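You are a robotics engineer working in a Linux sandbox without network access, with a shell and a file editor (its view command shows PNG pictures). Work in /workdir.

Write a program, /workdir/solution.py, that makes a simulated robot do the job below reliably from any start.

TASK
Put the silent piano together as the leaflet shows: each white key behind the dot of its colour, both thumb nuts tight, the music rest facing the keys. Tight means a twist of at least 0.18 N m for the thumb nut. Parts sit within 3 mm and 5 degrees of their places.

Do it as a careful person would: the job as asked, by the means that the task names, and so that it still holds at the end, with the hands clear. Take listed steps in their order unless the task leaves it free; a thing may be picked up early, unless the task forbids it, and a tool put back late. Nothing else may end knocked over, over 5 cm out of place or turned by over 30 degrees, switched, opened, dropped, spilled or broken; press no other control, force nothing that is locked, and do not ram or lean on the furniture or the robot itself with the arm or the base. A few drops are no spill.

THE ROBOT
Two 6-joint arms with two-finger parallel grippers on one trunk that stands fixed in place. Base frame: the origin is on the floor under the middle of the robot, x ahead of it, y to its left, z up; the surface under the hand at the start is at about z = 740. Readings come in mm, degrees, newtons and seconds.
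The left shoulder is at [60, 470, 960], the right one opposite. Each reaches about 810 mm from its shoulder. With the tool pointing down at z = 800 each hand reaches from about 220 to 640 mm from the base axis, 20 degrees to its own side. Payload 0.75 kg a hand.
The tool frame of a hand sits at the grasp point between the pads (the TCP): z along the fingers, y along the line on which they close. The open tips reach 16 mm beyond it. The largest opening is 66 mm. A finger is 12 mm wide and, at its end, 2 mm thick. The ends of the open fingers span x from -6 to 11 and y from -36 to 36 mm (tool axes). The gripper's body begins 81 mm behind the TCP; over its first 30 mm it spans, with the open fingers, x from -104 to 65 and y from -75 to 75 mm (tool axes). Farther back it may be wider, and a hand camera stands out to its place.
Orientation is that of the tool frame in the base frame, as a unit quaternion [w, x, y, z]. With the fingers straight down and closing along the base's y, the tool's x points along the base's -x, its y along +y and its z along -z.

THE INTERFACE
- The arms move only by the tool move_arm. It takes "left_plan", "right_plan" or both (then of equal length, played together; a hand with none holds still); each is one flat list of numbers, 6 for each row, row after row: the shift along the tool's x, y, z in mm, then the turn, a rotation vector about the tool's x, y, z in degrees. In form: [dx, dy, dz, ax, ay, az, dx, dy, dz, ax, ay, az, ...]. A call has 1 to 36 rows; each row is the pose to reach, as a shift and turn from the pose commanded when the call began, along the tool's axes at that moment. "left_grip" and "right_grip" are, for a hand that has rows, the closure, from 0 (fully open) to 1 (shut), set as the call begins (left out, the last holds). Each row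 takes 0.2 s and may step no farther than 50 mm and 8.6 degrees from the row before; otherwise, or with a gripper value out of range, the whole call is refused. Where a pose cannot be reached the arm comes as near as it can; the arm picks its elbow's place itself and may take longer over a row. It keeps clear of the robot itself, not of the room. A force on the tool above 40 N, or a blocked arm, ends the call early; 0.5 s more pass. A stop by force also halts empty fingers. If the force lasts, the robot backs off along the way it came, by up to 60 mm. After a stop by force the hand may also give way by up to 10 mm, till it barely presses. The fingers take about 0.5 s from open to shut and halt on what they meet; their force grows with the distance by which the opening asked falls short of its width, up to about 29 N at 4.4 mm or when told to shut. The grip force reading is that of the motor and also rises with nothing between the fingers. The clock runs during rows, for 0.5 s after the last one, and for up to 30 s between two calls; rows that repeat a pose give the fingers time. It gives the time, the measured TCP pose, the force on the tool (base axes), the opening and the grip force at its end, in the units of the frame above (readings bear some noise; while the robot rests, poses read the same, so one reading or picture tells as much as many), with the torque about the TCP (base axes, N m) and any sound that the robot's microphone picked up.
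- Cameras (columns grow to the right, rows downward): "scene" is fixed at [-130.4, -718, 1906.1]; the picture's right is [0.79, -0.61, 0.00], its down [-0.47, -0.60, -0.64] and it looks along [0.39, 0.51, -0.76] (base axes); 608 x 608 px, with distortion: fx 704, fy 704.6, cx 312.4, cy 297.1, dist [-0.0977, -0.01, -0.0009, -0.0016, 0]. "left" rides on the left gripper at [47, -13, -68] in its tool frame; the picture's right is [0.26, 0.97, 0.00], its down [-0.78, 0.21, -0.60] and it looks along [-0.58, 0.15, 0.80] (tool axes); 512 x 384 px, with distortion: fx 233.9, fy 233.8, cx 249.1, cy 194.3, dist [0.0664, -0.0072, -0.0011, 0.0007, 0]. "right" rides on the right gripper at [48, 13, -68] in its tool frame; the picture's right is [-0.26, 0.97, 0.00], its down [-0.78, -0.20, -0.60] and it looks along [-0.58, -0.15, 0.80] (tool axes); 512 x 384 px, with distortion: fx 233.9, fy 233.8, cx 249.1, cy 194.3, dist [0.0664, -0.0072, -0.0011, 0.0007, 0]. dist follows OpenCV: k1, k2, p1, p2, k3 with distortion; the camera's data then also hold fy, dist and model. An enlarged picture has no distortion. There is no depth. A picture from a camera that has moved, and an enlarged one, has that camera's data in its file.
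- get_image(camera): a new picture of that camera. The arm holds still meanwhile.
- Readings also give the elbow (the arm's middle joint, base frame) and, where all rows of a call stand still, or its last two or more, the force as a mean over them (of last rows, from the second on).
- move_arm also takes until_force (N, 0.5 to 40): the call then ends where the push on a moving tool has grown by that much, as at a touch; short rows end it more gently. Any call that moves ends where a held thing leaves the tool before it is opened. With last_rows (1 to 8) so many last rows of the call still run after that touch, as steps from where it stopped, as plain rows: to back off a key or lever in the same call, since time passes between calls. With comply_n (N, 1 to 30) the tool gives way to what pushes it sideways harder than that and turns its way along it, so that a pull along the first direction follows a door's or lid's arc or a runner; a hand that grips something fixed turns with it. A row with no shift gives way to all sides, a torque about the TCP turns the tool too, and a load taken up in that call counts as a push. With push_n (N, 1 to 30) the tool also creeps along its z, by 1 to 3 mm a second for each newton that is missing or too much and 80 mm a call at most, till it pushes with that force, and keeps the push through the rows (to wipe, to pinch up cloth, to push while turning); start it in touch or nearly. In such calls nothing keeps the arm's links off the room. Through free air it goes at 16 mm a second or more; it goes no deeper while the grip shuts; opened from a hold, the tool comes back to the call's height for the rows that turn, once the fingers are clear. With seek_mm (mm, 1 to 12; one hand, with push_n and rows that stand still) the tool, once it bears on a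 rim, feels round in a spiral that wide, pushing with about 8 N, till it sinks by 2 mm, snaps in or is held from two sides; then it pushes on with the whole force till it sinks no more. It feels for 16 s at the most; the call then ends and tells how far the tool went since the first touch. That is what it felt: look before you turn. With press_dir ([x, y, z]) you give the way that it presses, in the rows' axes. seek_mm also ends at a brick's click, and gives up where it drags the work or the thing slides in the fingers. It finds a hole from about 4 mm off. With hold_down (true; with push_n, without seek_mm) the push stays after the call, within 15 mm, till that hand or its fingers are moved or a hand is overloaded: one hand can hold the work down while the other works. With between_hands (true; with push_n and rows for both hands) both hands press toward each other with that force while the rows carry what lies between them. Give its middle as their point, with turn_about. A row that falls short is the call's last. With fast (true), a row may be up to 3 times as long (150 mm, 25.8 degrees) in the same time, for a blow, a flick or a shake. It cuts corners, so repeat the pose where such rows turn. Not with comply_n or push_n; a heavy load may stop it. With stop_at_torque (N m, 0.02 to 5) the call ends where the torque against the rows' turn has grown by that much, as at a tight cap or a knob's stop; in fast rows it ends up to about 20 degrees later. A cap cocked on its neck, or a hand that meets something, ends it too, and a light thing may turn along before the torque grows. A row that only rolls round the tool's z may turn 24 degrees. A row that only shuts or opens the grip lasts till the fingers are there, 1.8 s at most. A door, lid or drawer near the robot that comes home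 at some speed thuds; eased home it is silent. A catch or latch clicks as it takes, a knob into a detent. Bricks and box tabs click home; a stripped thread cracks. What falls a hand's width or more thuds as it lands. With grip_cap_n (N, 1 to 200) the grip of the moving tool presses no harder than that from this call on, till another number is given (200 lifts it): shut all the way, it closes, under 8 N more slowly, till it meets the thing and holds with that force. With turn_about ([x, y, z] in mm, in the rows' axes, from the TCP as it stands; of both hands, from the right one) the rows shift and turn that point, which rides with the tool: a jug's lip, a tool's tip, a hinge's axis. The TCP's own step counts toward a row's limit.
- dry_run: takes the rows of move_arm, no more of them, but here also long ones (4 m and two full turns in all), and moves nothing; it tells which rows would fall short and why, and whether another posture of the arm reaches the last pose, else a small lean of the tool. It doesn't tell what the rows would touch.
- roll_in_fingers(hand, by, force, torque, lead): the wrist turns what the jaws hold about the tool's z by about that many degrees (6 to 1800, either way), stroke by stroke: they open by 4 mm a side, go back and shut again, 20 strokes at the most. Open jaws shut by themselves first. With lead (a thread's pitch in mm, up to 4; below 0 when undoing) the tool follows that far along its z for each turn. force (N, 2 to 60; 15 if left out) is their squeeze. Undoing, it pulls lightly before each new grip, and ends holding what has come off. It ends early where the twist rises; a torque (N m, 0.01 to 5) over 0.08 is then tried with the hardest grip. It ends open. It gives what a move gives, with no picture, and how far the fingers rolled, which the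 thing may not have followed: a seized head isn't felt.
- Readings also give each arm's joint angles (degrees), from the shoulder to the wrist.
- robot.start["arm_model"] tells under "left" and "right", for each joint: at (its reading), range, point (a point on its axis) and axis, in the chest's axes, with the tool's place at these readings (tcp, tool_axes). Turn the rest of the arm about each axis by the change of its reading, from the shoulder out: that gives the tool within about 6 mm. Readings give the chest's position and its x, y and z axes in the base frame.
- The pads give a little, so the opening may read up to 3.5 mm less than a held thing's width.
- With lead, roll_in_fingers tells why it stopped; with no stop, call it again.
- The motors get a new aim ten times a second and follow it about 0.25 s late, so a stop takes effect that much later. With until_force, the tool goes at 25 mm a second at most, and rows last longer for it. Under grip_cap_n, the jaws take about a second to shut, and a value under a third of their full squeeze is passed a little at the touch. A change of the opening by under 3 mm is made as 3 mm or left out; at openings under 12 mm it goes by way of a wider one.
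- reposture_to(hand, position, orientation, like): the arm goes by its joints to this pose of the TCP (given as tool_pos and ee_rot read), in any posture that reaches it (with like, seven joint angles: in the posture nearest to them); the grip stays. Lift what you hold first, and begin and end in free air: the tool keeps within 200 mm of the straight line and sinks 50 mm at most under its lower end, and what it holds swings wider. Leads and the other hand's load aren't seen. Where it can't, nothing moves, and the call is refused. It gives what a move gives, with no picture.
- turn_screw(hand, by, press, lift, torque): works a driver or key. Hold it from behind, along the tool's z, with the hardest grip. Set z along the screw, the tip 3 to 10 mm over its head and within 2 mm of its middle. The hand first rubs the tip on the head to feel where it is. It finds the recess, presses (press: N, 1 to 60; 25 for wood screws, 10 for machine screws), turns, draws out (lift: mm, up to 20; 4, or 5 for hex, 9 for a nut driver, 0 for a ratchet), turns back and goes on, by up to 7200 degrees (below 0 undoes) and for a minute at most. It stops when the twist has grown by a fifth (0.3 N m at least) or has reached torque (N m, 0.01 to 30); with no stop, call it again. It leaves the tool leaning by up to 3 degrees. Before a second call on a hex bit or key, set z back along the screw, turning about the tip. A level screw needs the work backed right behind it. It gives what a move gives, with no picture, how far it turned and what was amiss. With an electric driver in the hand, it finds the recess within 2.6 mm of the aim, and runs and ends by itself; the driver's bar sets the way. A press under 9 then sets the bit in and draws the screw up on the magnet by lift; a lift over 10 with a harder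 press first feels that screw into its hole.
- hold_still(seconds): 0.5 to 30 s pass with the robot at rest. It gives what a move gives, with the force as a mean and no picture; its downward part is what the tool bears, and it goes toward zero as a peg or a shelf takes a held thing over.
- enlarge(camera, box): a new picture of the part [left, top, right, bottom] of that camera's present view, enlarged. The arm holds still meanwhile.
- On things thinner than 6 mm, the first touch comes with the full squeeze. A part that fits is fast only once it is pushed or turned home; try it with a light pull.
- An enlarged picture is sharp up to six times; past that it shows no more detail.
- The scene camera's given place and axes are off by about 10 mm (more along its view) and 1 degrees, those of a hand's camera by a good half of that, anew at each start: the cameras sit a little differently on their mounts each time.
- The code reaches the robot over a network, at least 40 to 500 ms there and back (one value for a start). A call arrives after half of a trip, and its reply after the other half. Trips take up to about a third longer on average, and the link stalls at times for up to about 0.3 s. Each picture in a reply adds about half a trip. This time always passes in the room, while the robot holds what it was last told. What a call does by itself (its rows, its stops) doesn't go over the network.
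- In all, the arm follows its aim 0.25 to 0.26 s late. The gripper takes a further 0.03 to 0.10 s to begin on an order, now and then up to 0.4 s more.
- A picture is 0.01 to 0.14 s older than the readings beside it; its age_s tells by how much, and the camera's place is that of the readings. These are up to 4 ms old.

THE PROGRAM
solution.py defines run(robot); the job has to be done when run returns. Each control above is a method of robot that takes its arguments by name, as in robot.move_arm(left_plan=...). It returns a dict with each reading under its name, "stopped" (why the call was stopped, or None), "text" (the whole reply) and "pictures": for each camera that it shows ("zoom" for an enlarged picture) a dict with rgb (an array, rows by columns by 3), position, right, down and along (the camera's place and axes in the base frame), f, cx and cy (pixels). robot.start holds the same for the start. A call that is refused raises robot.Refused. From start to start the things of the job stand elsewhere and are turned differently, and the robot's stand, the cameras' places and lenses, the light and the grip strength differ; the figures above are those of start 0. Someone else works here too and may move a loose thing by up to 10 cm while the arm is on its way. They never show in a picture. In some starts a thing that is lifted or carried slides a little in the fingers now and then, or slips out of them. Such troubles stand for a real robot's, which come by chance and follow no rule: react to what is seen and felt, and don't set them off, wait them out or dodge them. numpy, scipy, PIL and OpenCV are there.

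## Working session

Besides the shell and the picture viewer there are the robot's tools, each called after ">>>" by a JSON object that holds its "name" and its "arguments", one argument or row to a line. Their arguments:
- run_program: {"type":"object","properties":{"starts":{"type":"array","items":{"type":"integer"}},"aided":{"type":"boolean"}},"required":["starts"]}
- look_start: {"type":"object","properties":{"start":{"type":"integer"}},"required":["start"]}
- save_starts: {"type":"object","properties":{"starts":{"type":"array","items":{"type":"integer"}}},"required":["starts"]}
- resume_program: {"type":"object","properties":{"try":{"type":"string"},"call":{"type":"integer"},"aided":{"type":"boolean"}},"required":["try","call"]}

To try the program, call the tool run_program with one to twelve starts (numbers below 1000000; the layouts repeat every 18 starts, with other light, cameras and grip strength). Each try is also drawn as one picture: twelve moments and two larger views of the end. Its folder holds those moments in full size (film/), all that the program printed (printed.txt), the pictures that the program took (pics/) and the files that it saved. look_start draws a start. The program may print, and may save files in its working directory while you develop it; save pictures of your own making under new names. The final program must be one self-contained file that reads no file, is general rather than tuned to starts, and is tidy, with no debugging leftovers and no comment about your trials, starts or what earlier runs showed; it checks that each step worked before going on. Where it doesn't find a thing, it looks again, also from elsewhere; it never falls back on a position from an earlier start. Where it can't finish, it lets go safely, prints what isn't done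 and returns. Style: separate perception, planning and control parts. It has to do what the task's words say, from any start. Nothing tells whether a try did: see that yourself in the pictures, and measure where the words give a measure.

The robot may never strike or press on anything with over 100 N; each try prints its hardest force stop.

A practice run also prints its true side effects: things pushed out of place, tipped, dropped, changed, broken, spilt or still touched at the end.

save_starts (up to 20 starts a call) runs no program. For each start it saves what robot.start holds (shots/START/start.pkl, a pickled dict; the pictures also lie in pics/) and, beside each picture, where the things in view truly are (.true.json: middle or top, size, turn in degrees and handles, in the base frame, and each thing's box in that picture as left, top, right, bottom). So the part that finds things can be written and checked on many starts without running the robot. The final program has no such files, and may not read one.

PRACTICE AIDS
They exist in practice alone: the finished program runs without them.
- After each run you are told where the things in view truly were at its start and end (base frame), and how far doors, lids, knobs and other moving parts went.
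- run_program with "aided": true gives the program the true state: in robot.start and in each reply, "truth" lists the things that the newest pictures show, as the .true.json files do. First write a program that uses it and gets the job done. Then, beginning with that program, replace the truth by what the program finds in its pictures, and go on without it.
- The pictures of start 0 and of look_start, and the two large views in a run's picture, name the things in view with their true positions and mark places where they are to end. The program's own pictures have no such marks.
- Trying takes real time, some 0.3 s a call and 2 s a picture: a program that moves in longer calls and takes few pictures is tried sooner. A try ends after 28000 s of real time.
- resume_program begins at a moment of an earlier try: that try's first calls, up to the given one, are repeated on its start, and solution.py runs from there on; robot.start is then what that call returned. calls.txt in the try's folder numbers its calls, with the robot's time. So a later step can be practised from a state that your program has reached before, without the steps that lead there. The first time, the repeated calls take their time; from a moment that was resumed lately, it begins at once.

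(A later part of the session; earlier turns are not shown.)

```bash
cd /workdir; cat src/g_arm.py src/h_job.py
```

```text
# ======================================================================
# Control: the arms
# ======================================================================

class Arm:
    """One arm, steered joint by joint so that its sag and friction are made up for."""

    WIDEST, BLOCKED = 66.0, 4.5
    WHOLE_PICTURE = [0.0, 0.0, 512.0, 384.0]
    LEAST_STEP = np.array([0.05, 0.06, 0.08, 0.15, 0.15, 0.15])
    RUN_UP = np.array([0.6, 0.0, 0.0, 0.8, 0.0, 1.0])

    def __init__(self, robot, hand):
        self.robot, self.hand = robot, hand
        start = robot.start
        shoulder = np.array(start["chest position"]) + start["arm_model"][hand]["point"][1]
        self.side = np.sign(shoulder[1])
        self.signs = np.array([-self.side, 1, 1, -self.side, 1, -self.side])
        self.nominal = Chain(shoulder)
        self.read(start)
        lens = start["pictures"][hand]
        camera = pose(lens["position"], orthonormal(np.array([lens["right"], lens["down"], lens["along"]]).T))
        self.chain = Chain(shoulder, inverse(self.nominal.tool(self.q)) @ camera)
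        self.aim, self.wanted, self.since, self.direction = None, self.q, self.q, np.zeros(6)
        self.learned, self.give, self.table_colours = np.zeros((2, 6)), np.zeros(6), []

    def read(self, reply):
        """Take the joint angles from a reply, sharpened by the finer reading of the tool's pose."""
        w, x, y, z = reply[f"{self.hand}_ee_rot"]
        tool = pose(reply[f"{self.hand}_tool_pos"], Rotation.from_quat([x, y, z, w]).as_matrix())
        q = self.signs * np.delete(reply[f"{self.hand}_joint angles"], 2)
        weights = 1 / np.array([0.12, 0.12, 0.12, 0.06, 0.06, 0.06])
        slopes = np.vstack([self.nominal.jacobian(q, tool) * weights[:, None], np.eye(6) / 0.035])
        misses = np.r_[to_vector(inverse(self.nominal.tool(q)) @ tool) * weights, np.zeros(6)]
        self.q = q + np.linalg.lstsq(slopes, misses, rcond=None)[0]
        self.opening = float(reply[f"{self.hand}_grip_width"])
        self.moment = np.array(reply[f"{self.hand}_moment"], float)

    def order(self, control, **arguments):
        """Give the robot an order that moves this arm, and read its reply."""
        try:
            reply = control(**arguments)
        except self.robot.Refused as refusal:
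            self.aim = None
            raise Trouble(f"the {self.hand} arm refused a move ({refusal})") from refusal
        self.read(reply)
        return reply

    def tool(self):
        return self.chain.tool(self.q)

    def picture(self):
        """An undistorted picture, taken anew if the arm had not yet come to rest."""
        data = self.robot.enlarge(camera=self.hand, box=self.WHOLE_PICTURE)["pictures"]["zoom"]
        if np.linalg.norm(apply(self.nominal.tool(self.q), self.chain.mount[:3, 3]) - data["position"]) > 3:
            self.read(self.robot.hold_still(seconds=0.5))
            data = self.robot.enlarge(camera=self.hand, box=self.WHOLE_PICTURE)["pictures"]["zoom"]
        colour = table_colour(data["rgb"])
        if colour is not None and len(self.table_colours) < 8:
            self.table_colours.append(colour)
        gain = COLOURS[TABLE] / np.median(self.table_colours or [COLOURS[TABLE]], axis=0)
        picture = Picture(data, self.hand, self.q, self.opening, gain)
        picture.place(self.chain, 4)
        return picture

    def anchor(self):
        """Command the pose that the arm stands in, so that later rows count from a known pose."""
        aim = self.nominal.tool(self.q - self.lag(self.q, np.zeros(6)))
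        x, y, z, w = Rotation.from_matrix(aim[:3, :3]).as_quat()
        self.order(self.robot.reposture_to, hand=self.hand, position=aim[:3, 3].tolist(), orientation=[w, x, y, z],
                   like=np.insert(self.signs * self.q, 2, 0).tolist())
        self.aim, self.wanted, self.since, self.direction = aim, self.q, self.q, np.zeros(6)

    def lag(self, q, direction):
        """How far each joint stands beyond its command after moving that way (0: at rest)."""
        torque = self.nominal.gravity(q)
        sag = 0.2 * np.array([0, 1, 0, 0, 0, 0]) + torque * (0, 0.125, 0.17, 1.3, 1.3, 0)
        friction = np.array([0.12, 0.15, 0.35, 0.15, 0.22, 0.25]) + np.abs(torque) * (0, 0.085, 0, 0, 0, 0)
        learned = ((1 + direction) * self.learned[0] + (1 - direction) * self.learned[1]) / 2
        return sag - direction * friction + learned - self.give

    def play(self, aims, **options):
        """Send commanded poses as rows, in as many calls as they need."""
        rows, most_turn = [], 25.0 if options.get("fast") else 8.3
        for aim in aims:
            last = rows[-1] if rows else self.aim
            distance, angle = gap(last, aim)
            count = int(max(distance / 48, angle / most_turn)) + 1
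            rows += [between(last, aim, k / count) for k in range(1, count + 1)]
        while rows:
            count = 1
            while count < min(len(rows), 36) and gap(self.aim, rows[count])[1] < 178 - most_turn:
                count += 1
            plan = [float(value) for row in rows[:count] for value in to_vector(inverse(self.aim) @ row)]
            reply = self.order(self.robot.move_arm, **{f"{self.hand}_plan": plan}, **options)
            self.aim, rows = rows[count - 1], rows[count:]
            if reply["stopped"]:
                self.aim = None
                raise Stopped(f"the {self.hand} arm was {reply['stopped']}")
            if "out of reach" in reply["text"]:
                self.aim = None
                if rows:
                    raise Trouble(f"the {self.hand} arm fell short")

    def in_reach(self, postures):
        if np.isnan(postures).any():
            raise Trouble(f"the {self.hand} arm can't reach that far")
        return postures

    def aims(self, postures):
        """What to command so that the joints pass through these postures."""
        aims = []
        for q in postures:
            moved = np.abs(q - self.since) > self.LEAST_STEP
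            self.direction = np.where(moved, np.sign(q - self.since), self.direction)
            self.since, self.wanted = np.where(moved, q, self.since), q
            aims.append(self.nominal.tool(q - self.lag(q, self.direction)))
        return aims

    def paced(self, way, pace):
        """Postures along a way at up to `pace` mm a row, closer together toward its end."""
        tools = [self.nominal.tool(q) for q in self.in_reach(way)]
        lengths = [max(distance, 4.5 * angle * pace / 30, 1e-6) for distance, angle in map(gap, tools, tools[1:])]
        marks = np.r_[0, np.cumsum(lengths)]
        stations, stride = [marks[-1]], min(pace, 2.0)
        while stations[0] > 1.3 * stride:
            stations.insert(0, stations[0] - stride)
            stride = min(pace, 2.2 * stride)
        return np.stack([np.interp(stations, marks, angles) for angles in way.T], axis=1)

    def follow(self, way, pace=30.0, **options):
        if self.aim is None:
            self.anchor()
        self.play(self.aims(self.paced(np.vstack([self.wanted, way]), pace)), **options)

    def goal(self):
        """The pose that the tool was last sent to."""
        return self.chain.tool(self.q if self.aim is None else self.wanted)

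    def slide(self, T, pace=12.0, **options):
        """Move the tool straight to a pose."""
        self.follow(straight(self.chain, self.goal(), T), pace, **options)

    def rise(self, height, pace=12.0, **options):
        self.slide(self.chain.hoisted(self.goal(), height), pace, **options)

    def sweep(self, tools, **options):
        """Move the tool through poses, one a row."""
        if self.aim is None:
            self.anchor()
        self.play(self.aims(self.in_reach(self.chain.joints(np.stack(tools)))), **options)

    def ease(self, T, height=12.0, up=UP):
        """Come down to a pose with every joint sliding one way, which makes its friction repeatable."""
        if self.aim is None:
            self.anchor()
        top, goal, below = (self.chain.joints(pose(z * up) @ T) for z in (height, 0, -height))
        onward = np.where(below >= goal, 1, -1)
        start = top - onward * np.maximum(self.RUN_UP - onward * (goal - top), 0) * (self.RUN_UP > 0)
        postures = np.vstack([self.paced(np.stack([self.wanted, start]), 12.0), self.paced(np.stack([start, goal]), 3.5)])
        self.play(self.aims(postures))
        if (self.tool() - T)[:3, 3] @ up < self.BLOCKED:
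            miss = np.clip(self.q - goal, -0.6, 0.6) * np.array([self.direction > 0, self.direction < 0])
            self.learned = np.clip(self.learned + 0.3 * miss, -0.9, 0.9)

    def haul(self, T):
        """Move toward a pose against a heavy load. What the joints give under it is added to the commands that follow."""
        self.slide(T, 8.0)
        self.give = self.give + (self.wanted - self.q) * (1, 1, 1, 1, 1, 0)
        self.wanted = self.since = self.q

    def relax(self):
        """Stop pulling at a load, and stay where the tool has got to."""
        self.give = np.zeros(6)
        self.anchor()

    def rub(self, centre, radius=2.0):
        """Take the tool once round a small level circle about a pose."""
        self.sweep([shift(radius * np.cos(a), radius * np.sin(a)) @ centre for a in np.linspace(0, 2 * np.pi, 11)] + [centre])

    def closure(self, opening):
        return {f"{self.hand}_grip": float(np.clip(1 - opening / self.WIDEST, 0, 1))}

    def grip(self, opening, **options):
        if self.aim is None:
            self.anchor()
        self.play([self.aim], **self.closure(opening), **options)


# ======================================================================
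# Control: moving about and looking over the table
# ======================================================================

class Rig:
    """Both arms and the scene they work in."""

    CELLS = grid(np.arange(220.0, 821, 30), np.arange(-720.0, 721, 30), [TABLE_Z])

    def __init__(self, robot):
        self.arms = {hand: Arm(robot, hand) for hand in HANDS}
        self.scene = Scene({hand: arm.chain for hand, arm in self.arms.items()})
        self.views = {hand: Views(arm.chain, arm.side) for hand, arm in self.arms.items()}
        self.lenses, self.survey_pictures = {}, []
        self.sought = self.unseen = self.used = None

    def travel(self, arm, goal, opening=None):
        """Go to a posture by a free way, with the other arm out of the way."""
        for other in self.arms.values():
            if other is not arm:
                self.park(other)
        self.go(arm, goal, opening)

    def go(self, arm, goal, opening=None):
        load = self.scene.held()
        load = load if load and load.holder == arm.hand else None
        way = route(arm.chain, Relief(self.scene), arm.q, arm.in_reach(goal), max(arm.opening, opening or 0), load)
        if way is None:
            raise Trouble(f"no free way for the {arm.hand} arm")
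        arm.follow(way, 22.0 if load else 36.0, **(arm.closure(opening) if opening else {}))
        if load:
            load.pose = arm.tool() @ load.in_hand

    def park(self, arm):
        place = np.array([300.0, arm.side * 470.0, 960.0])
        if np.linalg.norm(arm.tool()[:3, 3] - place) > 60:
            goal = arm.chain.joints(pointing(place, 180))
            self.go(arm, np.r_[goal[:5], np.clip(arm.q[5], -150, 150)])

    def look_from(self, arm, posture):
        self.travel(arm, posture, Arm.WIDEST)
        picture = self.lenses[arm.hand] = arm.picture()
        if self.scene.table is None:
            self.scene.study(picture)
            self.survey_pictures.append(picture.table_only())
        else:
            self.scene.review(picture)
        return picture

    def best_view(self, points, interest, used):
        """The free arm and the unused posture that would show the most of interest."""
        held = self.scene.held()
        worth = {hand: views.worth(self.lenses[hand], points, interest, self.arms[hand].q) * ~used[hand]
                 for hand, views in self.views.items() if not (held and held.holder == hand)}
        hand = max(worth, key=lambda hand: worth[hand].max())
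        best = worth[hand].argmax()
        used[hand] |= self.views[hand].travel(self.views[hand].postures[best]) < 25
        return self.arms[hand], self.views[hand].postures[best]

    def no_views(self):
        return {hand: np.zeros(len(views.postures), bool) for hand, views in self.views.items()}

    def views_of(self, shape, T, count):
        """Pictures of a shape at T from one place after another."""
        points, used = apply(T, underside(shape)), self.no_views()
        for _ in range(count):
            arm, posture = self.best_view(points, np.ones(len(points)), used)
            self.travel(arm, posture, Arm.WIDEST)
            yield arm.picture()

    def survey(self):
        """Calibrate both arms on the bed, then look around until every part is found."""
        scene = self.scene
        for arm in self.arms.values():
            arm.grip(Arm.WIDEST)
            self.lenses[arm.hand] = arm.picture()
        interest = np.exp(-((self.CELLS[:, 0] - 450) / 220) ** 2 - (self.CELLS[:, 1] / 200) ** 2)
        for arm in self.arms.values():
            views = self.views[arm.hand]
            used = np.zeros(len(views.postures), bool)
            for _ in range(12):
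                sightings = sum(hand == arm.hand and landmark == scene.bed.landmark
                                for hand, _, landmark, *_ in scene.calibration.sightings)
                if scene.bed.pose is None:
                    sight = views.sight(self.lenses[arm.hand], self.CELLS, 520)
                    best = (sight @ interest).argmax()
                    interest[sight[best]] *= 0.5
                elif sightings < 2 or scene.calibration.doubt(arm.hand) > 0.6:
                    best = self.telling_view(arm, used, sightings)
                else:
                    break
                used[best] = True
                self.look_from(arm, views.postures[best])
        if scene.bed.pose is None:
            raise Trouble("the key bed is not to be seen")
        self.search(least=4, most=26)
        scene.table = TableMap(self.survey_pictures, scene)

    def telling_view(self, arm, used, sightings):
        """The view of the bed that would tell the most about an arm's errors."""
        scene, views, bed = self.scene, self.views[arm.hand], self.scene.bed
        shown = views.sight(self.lenses[arm.hand], apply(bed.pose, bed.template.points), 460).mean(1) * ~used
        choices = np.nonzero(shown >= min(0.55, 0.9 * shown.max()) if sightings else shown == shown.max())[0]
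        noise = 2 * scene.calibration.MODEL_ERROR
        gains = [np.linalg.slogdet(noise + scene.calibration.spread(arm.hand, q, bed.pose, bed.landmark))[1]
                 for q in views.postures[choices]]
        return choices[np.argmax(gains + 2 * shown[choices] - views.travel(arm.q)[choices] / 300)]

    def search(self, least=0, most=16):
        """Look at the table from new places, the likeliest first, until no part is missing."""
        scene = self.scene
        if set(scene.missing()) != self.sought:
            self.unseen, self.used = np.ones(len(self.CELLS)), self.no_views()
        for count in range(most):
            if count >= least and not scene.missing():
                break
            points = scene.next_hint() if count < 3 or count % 2 else None
            if points is None:
                points, interest = self.CELLS, self.unseen * scene.likelihood(self.CELLS)
            else:
                interest = np.ones(len(points))
            self.unseen *= scene.still_open(self.look_from(*self.best_view(points, interest, self.used)), self.CELLS)
        self.sought = set(scene.missing())
```

```bash
cd /workdir; cat src/b_parts.py
```

```text
# ======================================================================
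# The parts: their shapes, colours and places on the bed
# ======================================================================

TABLE, IVORY, WOOD, EBONY, WALNUT, FELT, BRASS, STEEL, LEAD, HOLE, BORE, UNKNOWN, DOT = range(13)
DOT_NAMES = ("red", "orange", "yellow", "green", "teal", "blue", "purple", "pink")
COLOURS = np.array([
    (100, 122, 141), (214, 215, 213), (186, 163, 115), (56, 56, 54), (108, 85, 67), (152, 73, 75),
    (175, 145, 60), (185, 186, 186), (132, 133, 132), (30, 22, 15), (105, 82, 48), (100, 100, 100),
    (170, 82, 80), (212, 148, 90), (218, 203, 100), (90, 145, 92), (76, 148, 150), (72, 104, 164),
    (122, 94, 156), (212, 158, 176)], np.float32)

TABLE_Z = 740.0
PIN_X = np.r_[-30.8 - 13.99 * np.arange(4, -1, -1), -23.5 + 94 / 7 * (np.arange(7) + 0.5), 82.25]
WHITE_PINS, BLACK_PINS = (0, 2, 4, 5, 7, 9, 11, 12), (1, 3, 6, 8, 10)
PIN_Y, PIN_PITCH, PIN_SHOULDER, PIN_TOP = 20.0, 74.0, 39.6, 41.5
KEY_SEAT, KEY_HEIGHT = 23.5, 15.0
STUD_X, STUD_Y, STUD_TOP, RAIL_SEAT, RAIL_HEIGHT = 109.0, 43.0, 65.0, 43.0, 14.0
PEG_X, PEG_TOP = 55.0, 23.6
NUT_SIZE, NUT_HEIGHT, COLLAR_SIZE, COLLAR_HEIGHT = 25.5, 14.0, 18.0, 4.2
DOT_Y = -114.0
STEPS = ("white", "black", "rail", "nut", "rest")


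def level(T):
    """The nearest pose that stands flat on the table."""
    return shift(*T[:2, 3], TABLE_Z) @ turn("z", yaw_of(T))


def stands_flat(T):
    return lean_of(T) < 4 and abs(T[2, 3] - TABLE_Z) < 5


class Solid:
    """A box or an upright cylinder of one material.

    One of a seated part has a `play`, how far (mm) it may lie from its place; its lower edges are lost in shadow.
    """

    def __init__(self, frame, half, material, round=False, edges=True, bevel=0.0, play=0.0):
        self.frame, self.from_part = frame, inverse(frame)
        self.half, self.material = np.asarray(half, float), material
        self.round, self.edges, self.bevel, self.play = round, edges, bevel, play

    def moved(self, T, play):
        return Solid(T @ self.frame, self.half, self.material, self.round, self.edges, self.bevel, play)

    def corners(self):
        return apply(self.frame, grid((-1, 1), (-1, 1), (-1, 1)) * self.half)

    def outline(self):
        """Points on the edges, in units of the half sizes, and the edges' directions there."""
        if not self.edges:
            return np.zeros((0, 3)), np.zeros((0, 3))
        if self.round:
            a = np.linspace(0, 2 * np.pi, max(20, int(self.half[0] * 4)), endpoint=False)
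            heights = np.r_[1, np.linspace(-1, 1, int(self.half[2] * 1.6) + 1)[1:-1] if self.half[0] > 5 else []]
            return (np.concatenate([np.c_[np.cos(a), np.sin(a), z + 0 * a] for z in heights]),
                    np.concatenate([np.c_[-np.sin(a), np.cos(a), 0 * a], np.tile(UP, (len(a) * (len(heights) - 1), 1))]))
        points, tangents = [], []
        for axis in range(3):
            steps = np.linspace(-1, 1, int(self.half[axis] / 0.7) + 1)[1:-1]
            points.append(np.roll(grid((-1, 1), (-1, 1), steps), axis + 1, axis=1))
            tangents.append(np.tile(np.eye(3)[axis], (len(points[-1]), 1)))
        lit = (np.concatenate(points)[:, 2] > -1) | (self.play == 0)
        return np.concatenate(points)[lit], np.concatenate(tangents)[lit]


def box(x, y, z, material, edges=True, bevel=0.0):
    low, high = np.array([x, y, z], float).T
    return Solid(pose((low + high) / 2), np.abs(high - low) / 2, material, False, edges, bevel)


def post(x, y, z, diameter, material, edges=True):
    return Solid(shift(x, y, sum(z) / 2), (diameter / 2, diameter / 2, (z[1] - z[0]) / 2), material, True, edges)


def disc(x, y, z, diameter, material):
    return post(x, y, (z - 0.5, z + 0.05), diameter, material)


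class Shape:
    """A rigid body made of solids, with the points of its edges."""

    def __init__(self, solids):
        self.solids = solids
        points, tangents, outward, traits = [], [], [], []
        for solid in solids:
            at, along = solid.outline()
            points.append(apply(solid.frame, at * solid.half))
            tangents.append(along @ solid.frame[:3, :3].T)
            outward.append((at * (1 - np.abs(along))) @ solid.frame[:3, :3].T)
            size = 2 * solid.half[0] if solid.round else 99.0
            traits.append(np.tile((size, solid.bevel, solid.play), (len(at), 1)))
        self.points, self.tangents, self.outward = map(np.concatenate, (points, tangents, outward))
        self.sizes, self.bevels, plays = np.concatenate(traits).T
        self.plays = np.maximum(plays, self.bevels * np.where(self.points[:, 2] < 0.1, 0.8, 0.35))
        corners = np.concatenate([solid.corners() for solid in solids])
        self.low, self.high = corners.min(0), corners.max(0)
        self.middle, self.extent = (self.high + self.low) / 2, (self.high - self.low) / 2

    def contains(self, points, margin):
        return np.any([(np.abs(apply(solid.from_part, points)) < solid.half + margin).all(-1) for solid in self.solids], axis=0)

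    def moved(self, T):
        return Shape([solid.moved(T, solid.play) for solid in self.solids])

    def padded(self, x, y):
        """The bounding box, with so much room added at its sides."""
        return Shape([box(*np.c_[self.low - (x, y, 0), self.high + (x, y, 0)], UNKNOWN, False)])

    def lies(self):
        """The poses in which the shape can rest on a flat top, upright first, in axes that
        have their origin under its centre and their x along it."""
        centre = np.average([solid.frame[:3, 3] for solid in self.solids], 0, [solid.half.prod() for solid in self.solids])
        faces = ConvexHull(np.concatenate([solid.corners() for solid in self.solids])).equations
        depths, along, lies = -faces @ np.r_[centre, 1], np.eye(3)[self.extent[:2].argmax()], {}
        for roll in range(0, 360, 45):
            up = Rotation.from_rotvec(np.radians(roll) * along).apply(UP)
            for _ in range(6):
                face = np.argmin(faces[:, :3] @ up / depths)
                up = -faces[face, :3]
            across = unit(np.cross(up, along))
            rotation = np.array([np.cross(across, up), across, up])
            lies.setdefault(tuple(np.round(3 * up)), pose(depths[face] * UP - rotation @ centre, rotation))
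        return list(lies.values())


def bed_shape(seated=()):
    """The key bed with the `seated` parts: x runs to the player's right, y from the dots to the back."""
    inner = (-95.5, 95.5)
    solids = [box((-122, 122), (-140, 140), (0, 10.5), WALNUT, bevel=1.5),
              box(inner, (-140, -117), (0, 22), WALNUT, bevel=1.5),
              box(inner, (-102, -84), (10.5, 14.3), FELT)]
    for y in ((15, 25), (88, 126)):
        solids += [box(inner, y, (10.5, KEY_SEAT - 1.5), WALNUT, False), box(inner, y, (KEY_SEAT - 1.5, KEY_SEAT), FELT)]
    for side in (-1, 1):
        cheek = (side * 95.5, side * 122)
        solids += [box(cheek, (-140, 27), (0, 31.4), WALNUT, bevel=1.5),
                   box(cheek, (27, 140), (0, RAIL_SEAT), WALNUT, bevel=1.5),
                   post(side * STUD_X, STUD_Y, (RAIL_SEAT, STUD_TOP), 6, UNKNOWN, False)]
    solids += [disc((i - 3.5) * 23.5, -128.3, 22, 17, DOT + i) for i in range(8)]
    solids += [solid.moved(part.seat.pose, part.seat.play) for part in seated for solid in part.shape.solids]
    keyed = [part.seat.pose[0, 3] for part in seated if part.kind in ("white", "black")]
    for x, y in product(PIN_X, (PIN_Y, PIN_Y + PIN_PITCH)):
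        solids.append(post(x, y, (KEY_SEAT, PIN_SHOULDER), 4.4, BORE) if x in keyed
                      else post(x, y, (KEY_SEAT, PIN_TOP), 4, UNKNOWN, False))
    return Shape(solids)


def head_offset(note):
    return (note - 3.5) * 23.5 - PIN_X[WHITE_PINS[note]]


def stem_width(note):
    return 13.4 if note < 3 else 12.7 if note < 7 else 22.5


def key_tail(width):
    """The wooden half of a key, whose origin is under its front hole."""
    return [box((-width / 2, width / 2), (-8, 111), (0, KEY_HEIGHT), WOOD, bevel=0.4),
            disc(0, 0, KEY_HEIGHT, 4.6, BORE), disc(0, PIN_PITCH, KEY_HEIGHT, 4.6, BORE),
            disc(0, 91, KEY_HEIGHT, 9.1, LEAD), disc(0, 103, KEY_HEIGHT, 9.1, LEAD)]


def white_key_shape(note):
    width, head = stem_width(note), head_offset(note)
    return Shape(key_tail(width) + [
        box((-width / 2, width / 2), (-87, -8), (0, KEY_HEIGHT), IVORY, bevel=0.4),
        box((head - 11.25, head + 11.25), (-134, -87), (0, KEY_HEIGHT), IVORY, bevel=0.4),
        disc(head, DOT_Y, KEY_HEIGHT, 16.9, DOT + note)])


def black_key_shape():
    return Shape(key_tail(12.4) + [box((-6.2, 6.2), (-85, -8), (0, KEY_HEIGHT), EBONY),
                                   box((-5.1, 5.1), (-80, -8), (KEY_HEIGHT, 26), EBONY)])


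def rail_shape():
    solids = [box((-122, 122), (-14, 14), (0, RAIL_HEIGHT), WALNUT, bevel=1.0)]
    for side in (-1, 1):
        solids += [disc(side * STUD_X, 0, RAIL_HEIGHT, 7.7, HOLE),
                   post(side * PEG_X, 0, (RAIL_HEIGHT, PEG_TOP), 6, HOLE, False), disc(side * PEG_X, 0, PEG_TOP, 3.5, BRASS)]
    return Shape(solids)


def nut_shape():
    """A knurled head on a collar."""
    under = [post(0, 0, (-COLLAR_HEIGHT - 0.5, -COLLAR_HEIGHT), NUT_SIZE, BRASS), post(0, 0, (-COLLAR_HEIGHT, 0), COLLAR_SIZE, BRASS),
             disc(0, 0, 0, 6.2, HOLE)]
    return Shape([post(0, 0, (COLLAR_HEIGHT, NUT_HEIGHT), NUT_SIZE, BRASS), disc(0, 0, NUT_HEIGHT, 6.2, HOLE)]
                 + [solid.moved(turn("x", 180), 0.0) for solid in under])


def rest_shape():
    """The music rest, whose origin is midway between its holes; its ledge faces -y."""
    return Shape([box((-72, 72), (-12, 16), (0, 10), WOOD, bevel=0.8),
                  box((-70, 70), (10.5, 15.5), (10, 85.5), WOOD, bevel=0.8)]
                 + [disc(side * PEG_X, 0, 10, 7, BORE) for side in (-1, 1)])


class Seat:
    """A place on the bed for a part whose `holes` go `depth` mm down over pins; `turns` fit equally well."""

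    def __init__(self, kind, position, holes, depth, turns=(0,), note=None, play=0.5):
        self.kind, self.note, self.pose, self.depth, self.play = kind, note, pose(position), depth, play
        self.holes, self.turns = np.array(holes, float), np.stack([turn("z", yaw) for yaw in turns])

    def poses(self, bed):
        return bed @ self.pose @ self.turns

    def nearest(self, bed, T):
        return max(self.poses(bed), key=lambda goal: goal[:3, 0] @ T[:3, 0])

    def offsets(self, bed, T):
        """How far each hole of a part at T lies from its place."""
        return apply(inverse(self.nearest(bed, T)) @ T, self.holes) - self.holes


def seats_on_bed():
    key_holes, key_depth = [(0, 0, 0), (0, PIN_PITCH, 0)], PIN_TOP - KEY_SEAT
    rail_top = RAIL_SEAT + RAIL_HEIGHT
    return [*(Seat("white", (PIN_X[pin], PIN_Y, KEY_SEAT), key_holes, key_depth, note=note)
              for note, pin in enumerate(WHITE_PINS)),
            *(Seat("black", (PIN_X[pin], PIN_Y, KEY_SEAT), key_holes, key_depth) for pin in BLACK_PINS),
            Seat("rail", (0, STUD_Y, RAIL_SEAT), [(-STUD_X, 0, 0), (STUD_X, 0, 0)], STUD_TOP - RAIL_SEAT, (0, 180), play=2.0),
            *(Seat("nut", (x, STUD_Y, rail_top), [(0, 0, 0)], STUD_TOP - rail_top, range(0, 360, 15))
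              for x in (-STUD_X, STUD_X)),
            Seat("rest", (0, STUD_Y, rail_top), [(-PEG_X, 0, 0), (PEG_X, 0, 0)], PEG_TOP - RAIL_HEIGHT, play=1.5)]


def finger_corners(opening):
    """For each finger, in the tool's axes, the corners of a hull around it."""
    levels = (((-1.5, 8.5), (0, 2), 16), ((-20, 20), (3.5, 18), -25), ((-27, 24), (5, 23), -42),
              ((-27, 22), (5, 30), -45), ((-27, 22), (5, 36), -53), ((-27, 22), (5, 36), -60))
    section = [(x, y, z) for xs, ys, z in levels for x in xs for y in ys]
    return [(np.array(section, float) + (0, opening / 2, 0)) * (1, side, 1) for side in (-1, 1)]


def carriage_corners(opening):
    """The corners of the slides that carry the fingers."""
    return [grid((-45, -5), side * (opening / 2 + np.array([12, 70])), (-58, -44)) for side in (-1, 1)]


@lru_cache
def hand_points(opening):
    """Points on the hand in the tool's axes: those on the fingers' ends, and all the others."""
    ends, others = [], []
    for corners in finger_corners(opening):
        levels = corners.reshape(-1, 4, 3)
        for fraction in np.r_[0:0.6:0.075, 0.75, 1.0]:
            a, b, c, d = levels[0] + fraction * (levels[1] - levels[0])
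            ring = np.concatenate([np.linspace(a, c, 5), np.linspace(b, d, 5)])
            (ends if fraction < 0.6 else others).append(ring)
        others.append(levels[2])
    others += [grid((-25, 0, 22), np.linspace(-78, 78, 12), [-66]),
               grid((45, 65), (-26, 0, 26), [-62]),
               grid((-45, -60, -75, -90, -105), np.linspace(-33, 33, 5), [-88]),
               grid([-120], (-33, 0, 33), [-112])]
    return np.concatenate(ends), np.concatenate(others)


PAD = shift(3.6, 0, 15.5)


@lru_cache
def hand_bulk():
    """Points all through the room that a hand takes up with its wrist."""
    return np.concatenate([*hand_points(40), *carriage_corners(40),
                           grid(np.linspace(-104, 65, 9), np.linspace(-75, 75, 8), np.linspace(-85, -205, 7))])


def hands_apart(first, second):
    """Whether two hands at these tool poses keep clear of each other."""
    distances, _ = KDTree(hand_bulk()).query(apply(inverse(first) @ second, hand_bulk()), distance_upper_bound=26)
    return np.isinf(distances).all()


class Grasp:
    """A way to hold a part: `hold` is the tool's pose in the part's axes. Only an `exact` one serves to seat it.

    The tips' place and the angles are given in `frame`, whose z points out of the face that the hand comes from.
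    A part that is held from its side or bottom goes to the other hand, unless it can be laid down as in `landing`.
    """

    def __init__(self, tips, yaw, tilt, width, cost, pad=PAD, exact=True, frame=None, landing=None):
        hold = pointing(tips, yaw, tilt) @ inverse(pad)
        hold[2, 3] += tips[2] - apply(hold @ PAD, [(-4.7, 0, 0), (4.7, 0, 0)])[:, 2].min()
        self.rescue, frame = frame is not None, shift() if frame is None else frame
        self.hold, self.outward, self.landing = frame @ hold, frame[:3, 2], shift() if landing is None else landing
        self.quarter_turns = round(lean_of(frame) / 90) if landing is None else 0
        self.tilt, self.width, self.cost, self.exact = tilt, width, cost, exact
        self.opening, self.release = max(width + 13, 24.0), max(width + 7, 16.0)

    def tool(self, T, back=0.0):
        """The tool's pose for a part at T, drawn back from it by so much."""
        return T @ pose(back * self.outward) @ self.hold


def rescue_grasps(middle, width, height, sides=(0, 90, 180, 270)):
    """Holds from all sides on a fallen part, at a cross-section whose `middle` has x along the part."""
    grasps, outboard = [], middle[:3, 0] @ middle[:3, 3]
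    for side, yaw, tilt in product(sides, (0, 180), (-25, 0, 18, 33)):
        across, deep = (height, width) if side % 180 else (width, height)
        cost = abs(tilt - 10) / 50 + max(outboard * (-1 if yaw else 1) - 30, 0) / 40
        grasps += [Grasp((0, 0, deep / 2 - bite), yaw, tilt, across, cost + 2 * (bite < 6), exact=False, frame=middle @ turn("x", side))
                   for bite in (min(deep - 4, 12), 5.5)]
    return grasps


def key_rescues(sections):
    return [grasp for y, width, height in sections
            for grasp in rescue_grasps(shift(0, y, height / 2) @ turn("z", 90), width, height)]


def key_grasps(width, height, stations):
    return [Grasp((0, y, height), yaw, tilt, width, abs(y - 38) / 80 + abs(tilt - 20) / 50 + 0.4 * (yaw < 0))
            for y in stations for yaw in (90, -90) for tilt in (-25, -12, 0, 12, 22, 30, 38)]


def white_key_grasps(note):
    head = [Grasp((head_offset(note), -100, 8.5), yaw, tilt, 22.5, 2.5) for yaw in (90, -90) for tilt in (-25, 0, 22, 35)]
    return key_grasps(stem_width(note), 8.5, (-68, -52, -36, -20, 22, 38, 54, 92)) + head \
        + key_rescues([(y, stem_width(note), KEY_HEIGHT) for y in (-65, -35, 20, 50, 90)])


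@lru_cache
def black_key_grasps():
    return key_grasps(12.4, 9.5, (-72, -56, -40, -24, 22, 38, 54, 92)) \
        + key_rescues([(y, 12.4, 26.0 if y < 0 else KEY_HEIGHT) for y in (-62, -28, 22, 55, 92)])


def rail_grasps():
    by_peg = [Grasp((x, 0, RAIL_HEIGHT + 1.5), yaw, tilt, 6.0, 4.0, exact=False)
              for x in (-PEG_X, PEG_X) for yaw in (90, -90) for tilt in (-12, 0, 12)]
    fallen = [grasp for x in (-88, -25, 25, 88) for grasp in rescue_grasps(shift(x, 0, RAIL_HEIGHT / 2), 28.0, RAIL_HEIGHT)]
    return by_peg + fallen + [Grasp((x, 0, 3.0), yaw, tilt, 28.0, (x / 50) ** 2 + abs(tilt - 15) / 50)
                     for x in range(-80, 81, 20) for yaw in (0, 180) for tilt in (-25, -12, 0, 12, 22, 30, 38)]


def rest_grasps():
    by_ledge = [grasp for x in (-62, -30, 30, 62) for grasp in rescue_grasps(shift(x, 2, 5), 28.0, 10.0, [90])]
    return by_ledge + [Grasp((x, 13, 66), yaw, tilt, 5.0, abs(x) / 100 + abs(tilt - 15) / 50)
            for x in (-55, -28, 0, 28, 55) for yaw in (0, 180) for tilt in (-30, -15, 0, 15, 30, 42, 52)]


def nut_rescues():
    """Holds across a fallen nut's rim by which one hand can lay it down a quarter turn nearer to upright."""
    grasps = []
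    for side, (slant, height), yaw in product(range(0, 360, 30), ((45, 9.5), (90, 9.0), (135, 4.5)), (0, 180)):
        axes = shift(z=height) @ turn("z", side)
        landing = shift() if slant == 45 else shift(z=NUT_SIZE / 2) @ turn("y", -90) @ inverse(axes)
        grasps.append(Grasp((0, 0, -4.5), yaw, -4, NUT_SIZE, 12.0 * (slant > 45), exact=False,
                            frame=axes @ turn("y", slant), landing=landing))
    return grasps


@lru_cache
def nut_grasps():
    """An upright hand has the nut on its roll axis; a leaning one has it across the middle of the pads."""
    return [Grasp((0, 0, 3.5), yaw, -tilt, NUT_SIZE, tilt / 6 + bool(tilt), PAD @ shift(z=-2) if tilt else shift(z=15.5))
            for yaw in range(0, 360, 30) for tilt in (0, 8, 14, 20, 26, 32, 37)] + nut_rescues()
```

```bash
cd /workdir; sed -n '/^class Edges/,$p' src/c_fit.py; cat dev/off.py; cat tmp/g4.py; cat tmp/g8.py
```

```text
class Edges:
    """The points of one body's edges that a picture should show, with the colours on both sides."""

    def __init__(self, picture, shape, T, others):
        to_camera = inverse(picture.pose) @ T
        points = apply(to_camera, shape.points)
        pixels = picture.project(points)
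        along = picture.project(points + 0.05 * shape.tangents @ to_camera[:3, :3].T) - pixels
        normals = unit(along[:, ::-1] * [1, -1])
        scale = picture.f / np.maximum(points[:, 2], 1.0)
        keep = (np.arange(len(points)) % 2 == 0) | (scale > 1.8)
        keep &= (points[:, 2] > 20) & picture.shows(pixels + 3 * normals) & picture.shows(pixels - 3 * normals)
        ids = np.nonzero(keep & (np.linalg.norm(along, axis=1) > 0.02 * scale) & (shape.sizes * scale > 5))[0]
        probes = pixels[ids, None] + np.array([-2.5, -0.4, 0.4, 2.5])[:, None] * normals[ids, None]
        hits = cast([(shape, T)] + others, picture.pose[:3, 3], picture.rays(probes).reshape(-1, 3))
        depth, material, upward, owner = (values.reshape(-1, 4) for values in hits)
        ahead, slack = points[ids, 2, None] - depth[:, 1:3], 0.5 + 3.0 / scale[ids, None]
        seen = (ahead < slack).all(1) & ((np.abs(ahead) < slack) & (owner[:, 1:3] == 0)).any(1)
        colours = COLOURS[material] * (0.5 + 0.5 * np.clip(upward, 0, 1))[..., None]
        for shiny in (EBONY, BRASS):
            tops = (material == shiny) & (upward > 0.8) & (owner == 0)
            if tops[:, ::3].sum() > 8:
                colours[tops] = np.median(picture.smooth[picture.cells(probes[:, ::3][tops[:, ::3]])], axis=0)
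        steps = np.linalg.norm(np.diff(tone(colours), axis=1), axis=2)
        plain = np.maximum(steps[:, 0], steps[:, 2]) < 0.45 * steps[:, 1]
        across = unit(np.cross(shape.tangents[ids], shape.points[ids] - inverse(to_camera)[:3, 3]))
        jut = (shape.outward[ids] * across).sum(1)
        good = seen & plain & (steps[:, 1] > 0.2) & (material != UNKNOWN).all(1) & (material[:, 1:3] != EBONY).any(1)
        good &= (material != BRASS).all(1) | (shape.outward[ids] @ T[2, :3] > -0.5)
        crease, sharp = material[:, 1] == material[:, 2], shape.bevels[ids] < 0.7
        good &= np.where(crease, sharp & (scale[ids] < 1.5), sharp | (np.abs(jut) >= 1))
        inset = across * (np.sign(jut) * np.maximum(np.abs(jut) - 1, 0) * shape.bevels[ids])[:, None]
        self.picture, self.ids = picture, ids[good]
        self.points, self.normals = shape.points[self.ids] - inset[good], normals[self.ids]
        self.colours, self.across = colours[good][:, 1:3], across[good]
        self.slack = np.clip(shape.plays[self.ids] * scale[self.ids], 1.0, 7.0)
        self.found = self.targets = None

    def weights(self):
        """How much each channel of tone counts: hue tells little in the dark, and brightness little in shadows."""
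        hue = np.clip((self.colours.mean(2).min(1) - 15) / 50, 0.1, 1.0)
        hue_step = hue * np.linalg.norm(np.diff(tone(self.colours), axis=1)[:, 0, :2], axis=1)
        return np.c_[hue, hue, np.maximum(1 / (1 + (hue_step / 0.4) ** 2), 0.4)]

    def search(self, T, reach):
        """Find each point's edge within `reach` pixels, or a little more than its slack, of where the pose puts it."""
        picture, side = self.picture, 4
        pixels = picture.pixels_of(apply(T, self.points))
        reach = np.maximum(reach, 1.5 * self.slack)[:, None]
        steps = np.arange(-round(2 * reach.max()) - side, round(2 * reach.max()) + side + 1) * 0.5
        probes = pixels[:, None] + steps[:, None] * self.normals[:, None]
        profile = picture.sample(probes)
        weights = self.weights()[:, None]
        tones, wanted = tone(profile) * weights, tone(self.colours) * weights
        before, after, step = tones[:, :-2 * side], tones[:, 2 * side:], wanted[:, 1] - wanted[:, 0]
        amount = ((after - before) * step[:, None]).sum(2) / (step ** 2).sum(1)[:, None]
        likeness = (unit(after - before) * unit(step)[:, None]).sum(2)
        oddness = np.minimum(np.linalg.norm(before - wanted[:, :1], axis=2), 1.0) \
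            + np.minimum(np.linalg.norm(after - wanted[:, 1:], axis=2), 1.0)
        slope = ((profile[:, side + 1:-side + 1] - profile[:, side - 1:-side - 1])
                 * unit(profile[:, 2 * side:] - profile[:, :-2 * side])).sum(2)
        peak = np.zeros_like(slope, bool)
        peak[:, 1:-1] = (slope[:, 1:-1] >= slope[:, :-2]) & (slope[:, 1:-1] > slope[:, 2:]) & (slope[:, 1:-1] > 1.5)
        shown = picture.shows(probes, 1)
        usable = peak & (amount > 0.3) & (likeness > 0.6) & shown[:, :-2 * side] & shown[:, 2 * side:]
        usable &= np.abs(steps[side:-side]) < reach
        score = np.minimum(amount, 1.0) - 0.7 * oddness - 0.4 * np.abs(steps[side:-side]) / reach
        best = np.clip(np.where(usable, score, -9).argmax(1), 1, slope.shape[1] - 2)
        rows = np.arange(len(best))
        a, b, c = slope[rows, best - 1], slope[rows, best], slope[rows, best + 1]
        offset = steps[best + side] + 0.25 * (a - c) / np.minimum(a - 2 * b + c, -1e-6)
        self.found = usable[rows, best]
        self.targets = (pixels + offset[:, None] * self.normals)[self.found]

    def misses(self, T):
        """How far (pixels) each found edge lies from where the pose puts it, and how that changes with it."""
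        to_camera = inverse(self.picture.pose) @ T
        points, normals = self.points[self.found], self.normals[self.found]
        seen = apply(to_camera, points)
        misses = ((self.picture.project(seen) - self.targets) * normals).sum(1)
        slopes = np.c_[normals, -(normals * seen[:, :2]).sum(1) / seen[:, 2]] * self.picture.f / seen[:, 2:]
        slopes = slopes @ to_camera[:3, :3]
        return misses, np.c_[slopes, np.cross(points, slopes) * np.radians(1)]


class Fit:
    """A shape moved from a guess onto its edges in a picture, as far as `spread` lets it."""

    def __init__(self, picture, shape, guess, spread, others, start=None, reaches=(5.0, 3.0, 1.5)):
        self.pose, self.spread = guess if start is None else start, spread
        self.share, self.count, self.pinned, self.prior = 0.0, 0, False, 1.0
        stiffness = np.linalg.inv(spread)
        for reach in reaches:
            self.edges = Edges(picture, shape, self.pose, others)
            if len(self.edges.ids) < 10:
                return
            self.edges.search(self.pose, reach)
            slack = self.edges.slack[self.edges.found]
            for width in np.geomspace(reach / 2, max(reach / 5, 0.5), 5):
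                misses, slopes = self.edges.misses(self.pose)
                weights = 0.5 / slack ** 2 / (1 + (misses / np.maximum(width, slack / 2)) ** 2) ** 1.5
                self.information, self.gradient = slopes.T @ (slopes * weights[:, None]), slopes.T @ (weights * misses)
                self.spread = np.linalg.inv(self.information + stiffness)
                step = -self.spread @ (self.gradient + stiffness @ to_vector(inverse(guess) @ self.pose))
                self.pose = self.pose @ from_vector(step)
                self.gradient = self.gradient + self.information @ step
        on_edge = np.zeros(len(self.edges.ids), bool)
        on_edge[self.edges.found] = np.abs(misses) < slack
        groups = [on_edge[np.abs(self.edges.across[:, axis]) > 0.5] for axis in np.argsort(np.abs(self.pose[2, :3]))[:2]]
        self.count, self.pinned = int(on_edge.sum()), min(group.sum() for group in groups) >= 5
        self.share = min([on_edge.mean()] + [group.mean() + 0.15 for group in groups if len(group) >= 8])

    def merit(self):
        return self.count * self.share * self.prior

    def credit(self):
        """The merit for choosing among different ways of lying, which show different numbers of edges."""
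        return self.merit() * self.share ** 2


def dot_colour(picture, T):
    """Which dot a white key at about this pose carries; None if its head doesn't show."""
    pixels = picture.pixels_of(apply(T, grid(np.arange(-10.0, 11), DOT_Y + np.arange(-8.0, 9), [KEY_HEIGHT])))
    if not picture.shows(pixels).all():
        return None
    tones = tone(picture.smooth[picture.cells(pixels)])
    hues = tones[:, :2] - np.median(tones[tones[:, 2] >= np.percentile(tones[:, 2], 85), :2], axis=0)
    hues = hues[(np.linalg.norm(hues, axis=1) > 0.09) & (np.linalg.norm(tones - tone(COLOURS[TABLE]), axis=1) > 0.1)]
    if len(hues) < 60:
        return None
    votes = np.bincount((unit(hues) @ unit(tone(COLOURS[DOT:])[:, :2]).T).argmax(1), minlength=8)
    return int(votes.argmax()) if votes.max() > 0.5 * len(hues) else None
"""exec this with RUN set: rebuilds the survey of an untraced run from its pictures."""
import sys, os, glob, json, pickle
exec(''.join(open(f).read() for f in sorted(glob.glob('/workdir/src/*.py'))))
np.set_printoptions(precision=2, suppress=True, linewidth=200)
run_dir = '/workdir/runs/' + RUN
FILES = dict(sorted((int(os.path.basename(f).split('_')[0]), f) for f in glob.glob(run_dir + '/pics/*_zoom.png')))
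class Fake:
    class Refused(Exception): pass
    start = pickle.load(open('/workdir/shots/%s/start.pkl' % RUN.split('start')[1], 'rb'))
job = Job(Fake); sc = job.scene
def load(n):
    d = json.load(open(FILES[n][:-4] + '.json')); d['rgb'] = cv2.imread(FILES[n])[..., ::-1].copy(); return d
def which(d, opening):
    def dark(h):
        a = job.arms[h]; p = Picture(d, h, a.q, opening, 1.0); p.place(a.chain, 0); g = np.log(p.rgb.mean(2) + 10); return g[p.blind].mean() - g[~p.blind].mean()
    return min(HANDS, key=dark)
def pic(n, opening=66.0, hand=None):
    d = load(n); arm = job.arms[hand or which(d, opening)]
    C = pose(d['position'], orthonormal(np.array([d['right'], d['down'], d['along']]).T))
    arm.q = arm.nominal.joints(C @ inverse(arm.chain.mount)); arm.opening = opening
    colour = table_colour(d["rgb"])
    if colour is not None and len(arm.table_colours) < 8: arm.table_colours.append(colour)
    p = Picture(d, arm.hand, arm.q, opening, COLOURS[TABLE] / np.median(arm.table_colours or [COLOURS[TABLE]], axis=0)); p.place(arm.chain, 4); return p
key = '/workdir/tmp/rp/%s.pkl' % RUN
if os.path.exists(key):
    S = pickle.load(open(key, 'rb'))
else:
    pics = []
    for k, n in enumerate(FILES):
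        d = load(n)
        if d['position'][2] < 915: break
        p = pic(n)
        if k < 2: continue
        if job.arms[p.hand].tool()[2, 3] < 860: break
        sc.study(p); pics.append(p.table_only())
    t = TableMap(pics, sc)
    S = dict(errors={h: a.chain.errors for h, a in job.arms.items()}, colours={h: a.table_colours for h, a in job.arms.items()}, poses=[p.pose for p in sc.parts], table=(t.inland, t.heights), first=n, doubt=[sc.calibration.doubt(h) for h in HANDS])
    pickle.dump(S, open(key, 'wb'))
for h, a in job.arms.items(): a.chain.errors = S['errors'][h]; a.table_colours = S['colours'][h]
for p, T in zip(sc.parts, S['poses']): p.pose = T
sc.table = TableMap.__new__(TableMap); sc.table.inland, sc.table.heights = S['table']
def draw(p, items, scale=2):
    im = cv2.resize(np.clip(p.rgb * 1.3, 0, 255).astype(np.uint8)[..., ::-1], None, fx=scale, fy=scale, interpolation=cv2.INTER_CUBIC)
    for shape, T, colour, others in items:
        e = Edges(p, shape, T, others)
        for u, v in p.pixels_of(apply(T, e.points)): cv2.circle(im, (int((u + .5) * scale), int((v + .5) * scale)), 1, colour, -1)
    return im
def sheet(ims, c=3):
    while len(ims) % c: ims.append(ims[0] * 0)
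    cv2.imwrite('/workdir/tmp/v.png', np.vstack([np.hstack(ims[i:i + c]) for i in range(0, len(ims), c)]))
def guess_state(n):
    """hand and opening by the dark fingers"""
    d = load(n); g = np.log(d['rgb'].mean(2) + 10.); best = None
    for h in HANDS:
        for o in (11, 18, 25, 36, 66):
            if (h, o) not in MASKS:
                p = Picture(d, h, job.arms[h].q, o, 1.0); p.place(job.arms[h].chain, 0); m = p.blind.astype(np.uint8)
                MASKS[h, o] = (m > 0, (cv2.dilate(m, np.ones((13, 13), np.uint8)) > m))
            m, ring = MASKS[h, o]; s = np.percentile(g[m], 95) - g[ring].mean()
            if best is None or s < best[0]: best = (s, h, o)
    return best[1:]
MASKS = {}
RUN='019_start61'; exec(open('/workdir/dev/off.py').read())
arm=job.arms['right']; blacks=[p for p in sc.parts if p.kind=='black']; bs=[s for s in sc.seats if s.kind=='black']
for p in sc.white_keys: sc.join(p, sc.open_seats(p)[0])
for p,s in zip(blacks,(bs[0],bs[1],bs[4])): sc.join(p,s)
key=blacks[3]; blacks[4].pose=None; seat=bs[3]
def G(y,tilt): return next(g for g in key.grasps if g.exact and g.tilt==tilt and abs(apply(g.hold@PAD,(0,0,0))[1]-y)<1 and g.hold[1,0]>0)
ims=[]
for y,ns in ((-72,(401,403,408,410,414)),(-56,(443,445,449,455,458,460))):
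    g=G(y,38); key.holder,key.grasp,key.in_hand='right',g,inverse(g.hold)
    for k,n in enumerate(ns):
        p=pic(n,11.0,'right'); sc.measure_hold(p,key)
        f=sc.close_fit(p,key,key.pose,sc.AT_REST/100)
        if k: sc.follow_bed(p)
        print(n,to_vector(g.hold@key.in_hand),f.count,'%.2f'%f.share, seat.offsets(sc.bed.pose,key.pose).ravel() if k else '', sc.bed.pose[:3,3])
        if n in (401,403,408,410,449,458): ims.append(draw(p,[(key.shape,key.pose,(0,0,255),sc.bodies(key)),(sc.bed.shape,sc.bed.pose,(0,255,0),sc.bodies(sc.bed))])[:560,250:762])
sheet(ims)
RUN='019_start61'; exec(open('/workdir/dev/off.py').read())
arm=job.arms['right']; rest=sc.parts[-1]; key=sc.parts[9]
for p in sc.parts:
    if p.kind in ('white','black'): p.pose=None
pic(562,11,'right'); a=arm.q; pic(569,11,'right'); b=arm.chain.joints(raised(arm.tool(),-20))
g=next(g for g in key.grasps if g.exact and g.tilt==12 and abs(apply(g.hold@PAD,(0,0,0))[1]-38)<1 and g.hold[1,0]>0)
key.holder,key.in_hand='right',inverse(g.hold)
way=route(arm.chain,Relief(sc),a,b,11,key)
P=KDTree(apply(rest.pose,rest.shape.points))
for q in way[::4]:
    T=arm.chain.tool(q); print(q.round(), apply(T@PAD,(0,0,0)).round(), *['%.0f'%P.query(apply(T,X))[0].min() for X in (apply(key.in_hand,key.shape.points), np.concatenate(hand_points(11)), hand_bulk())])
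```

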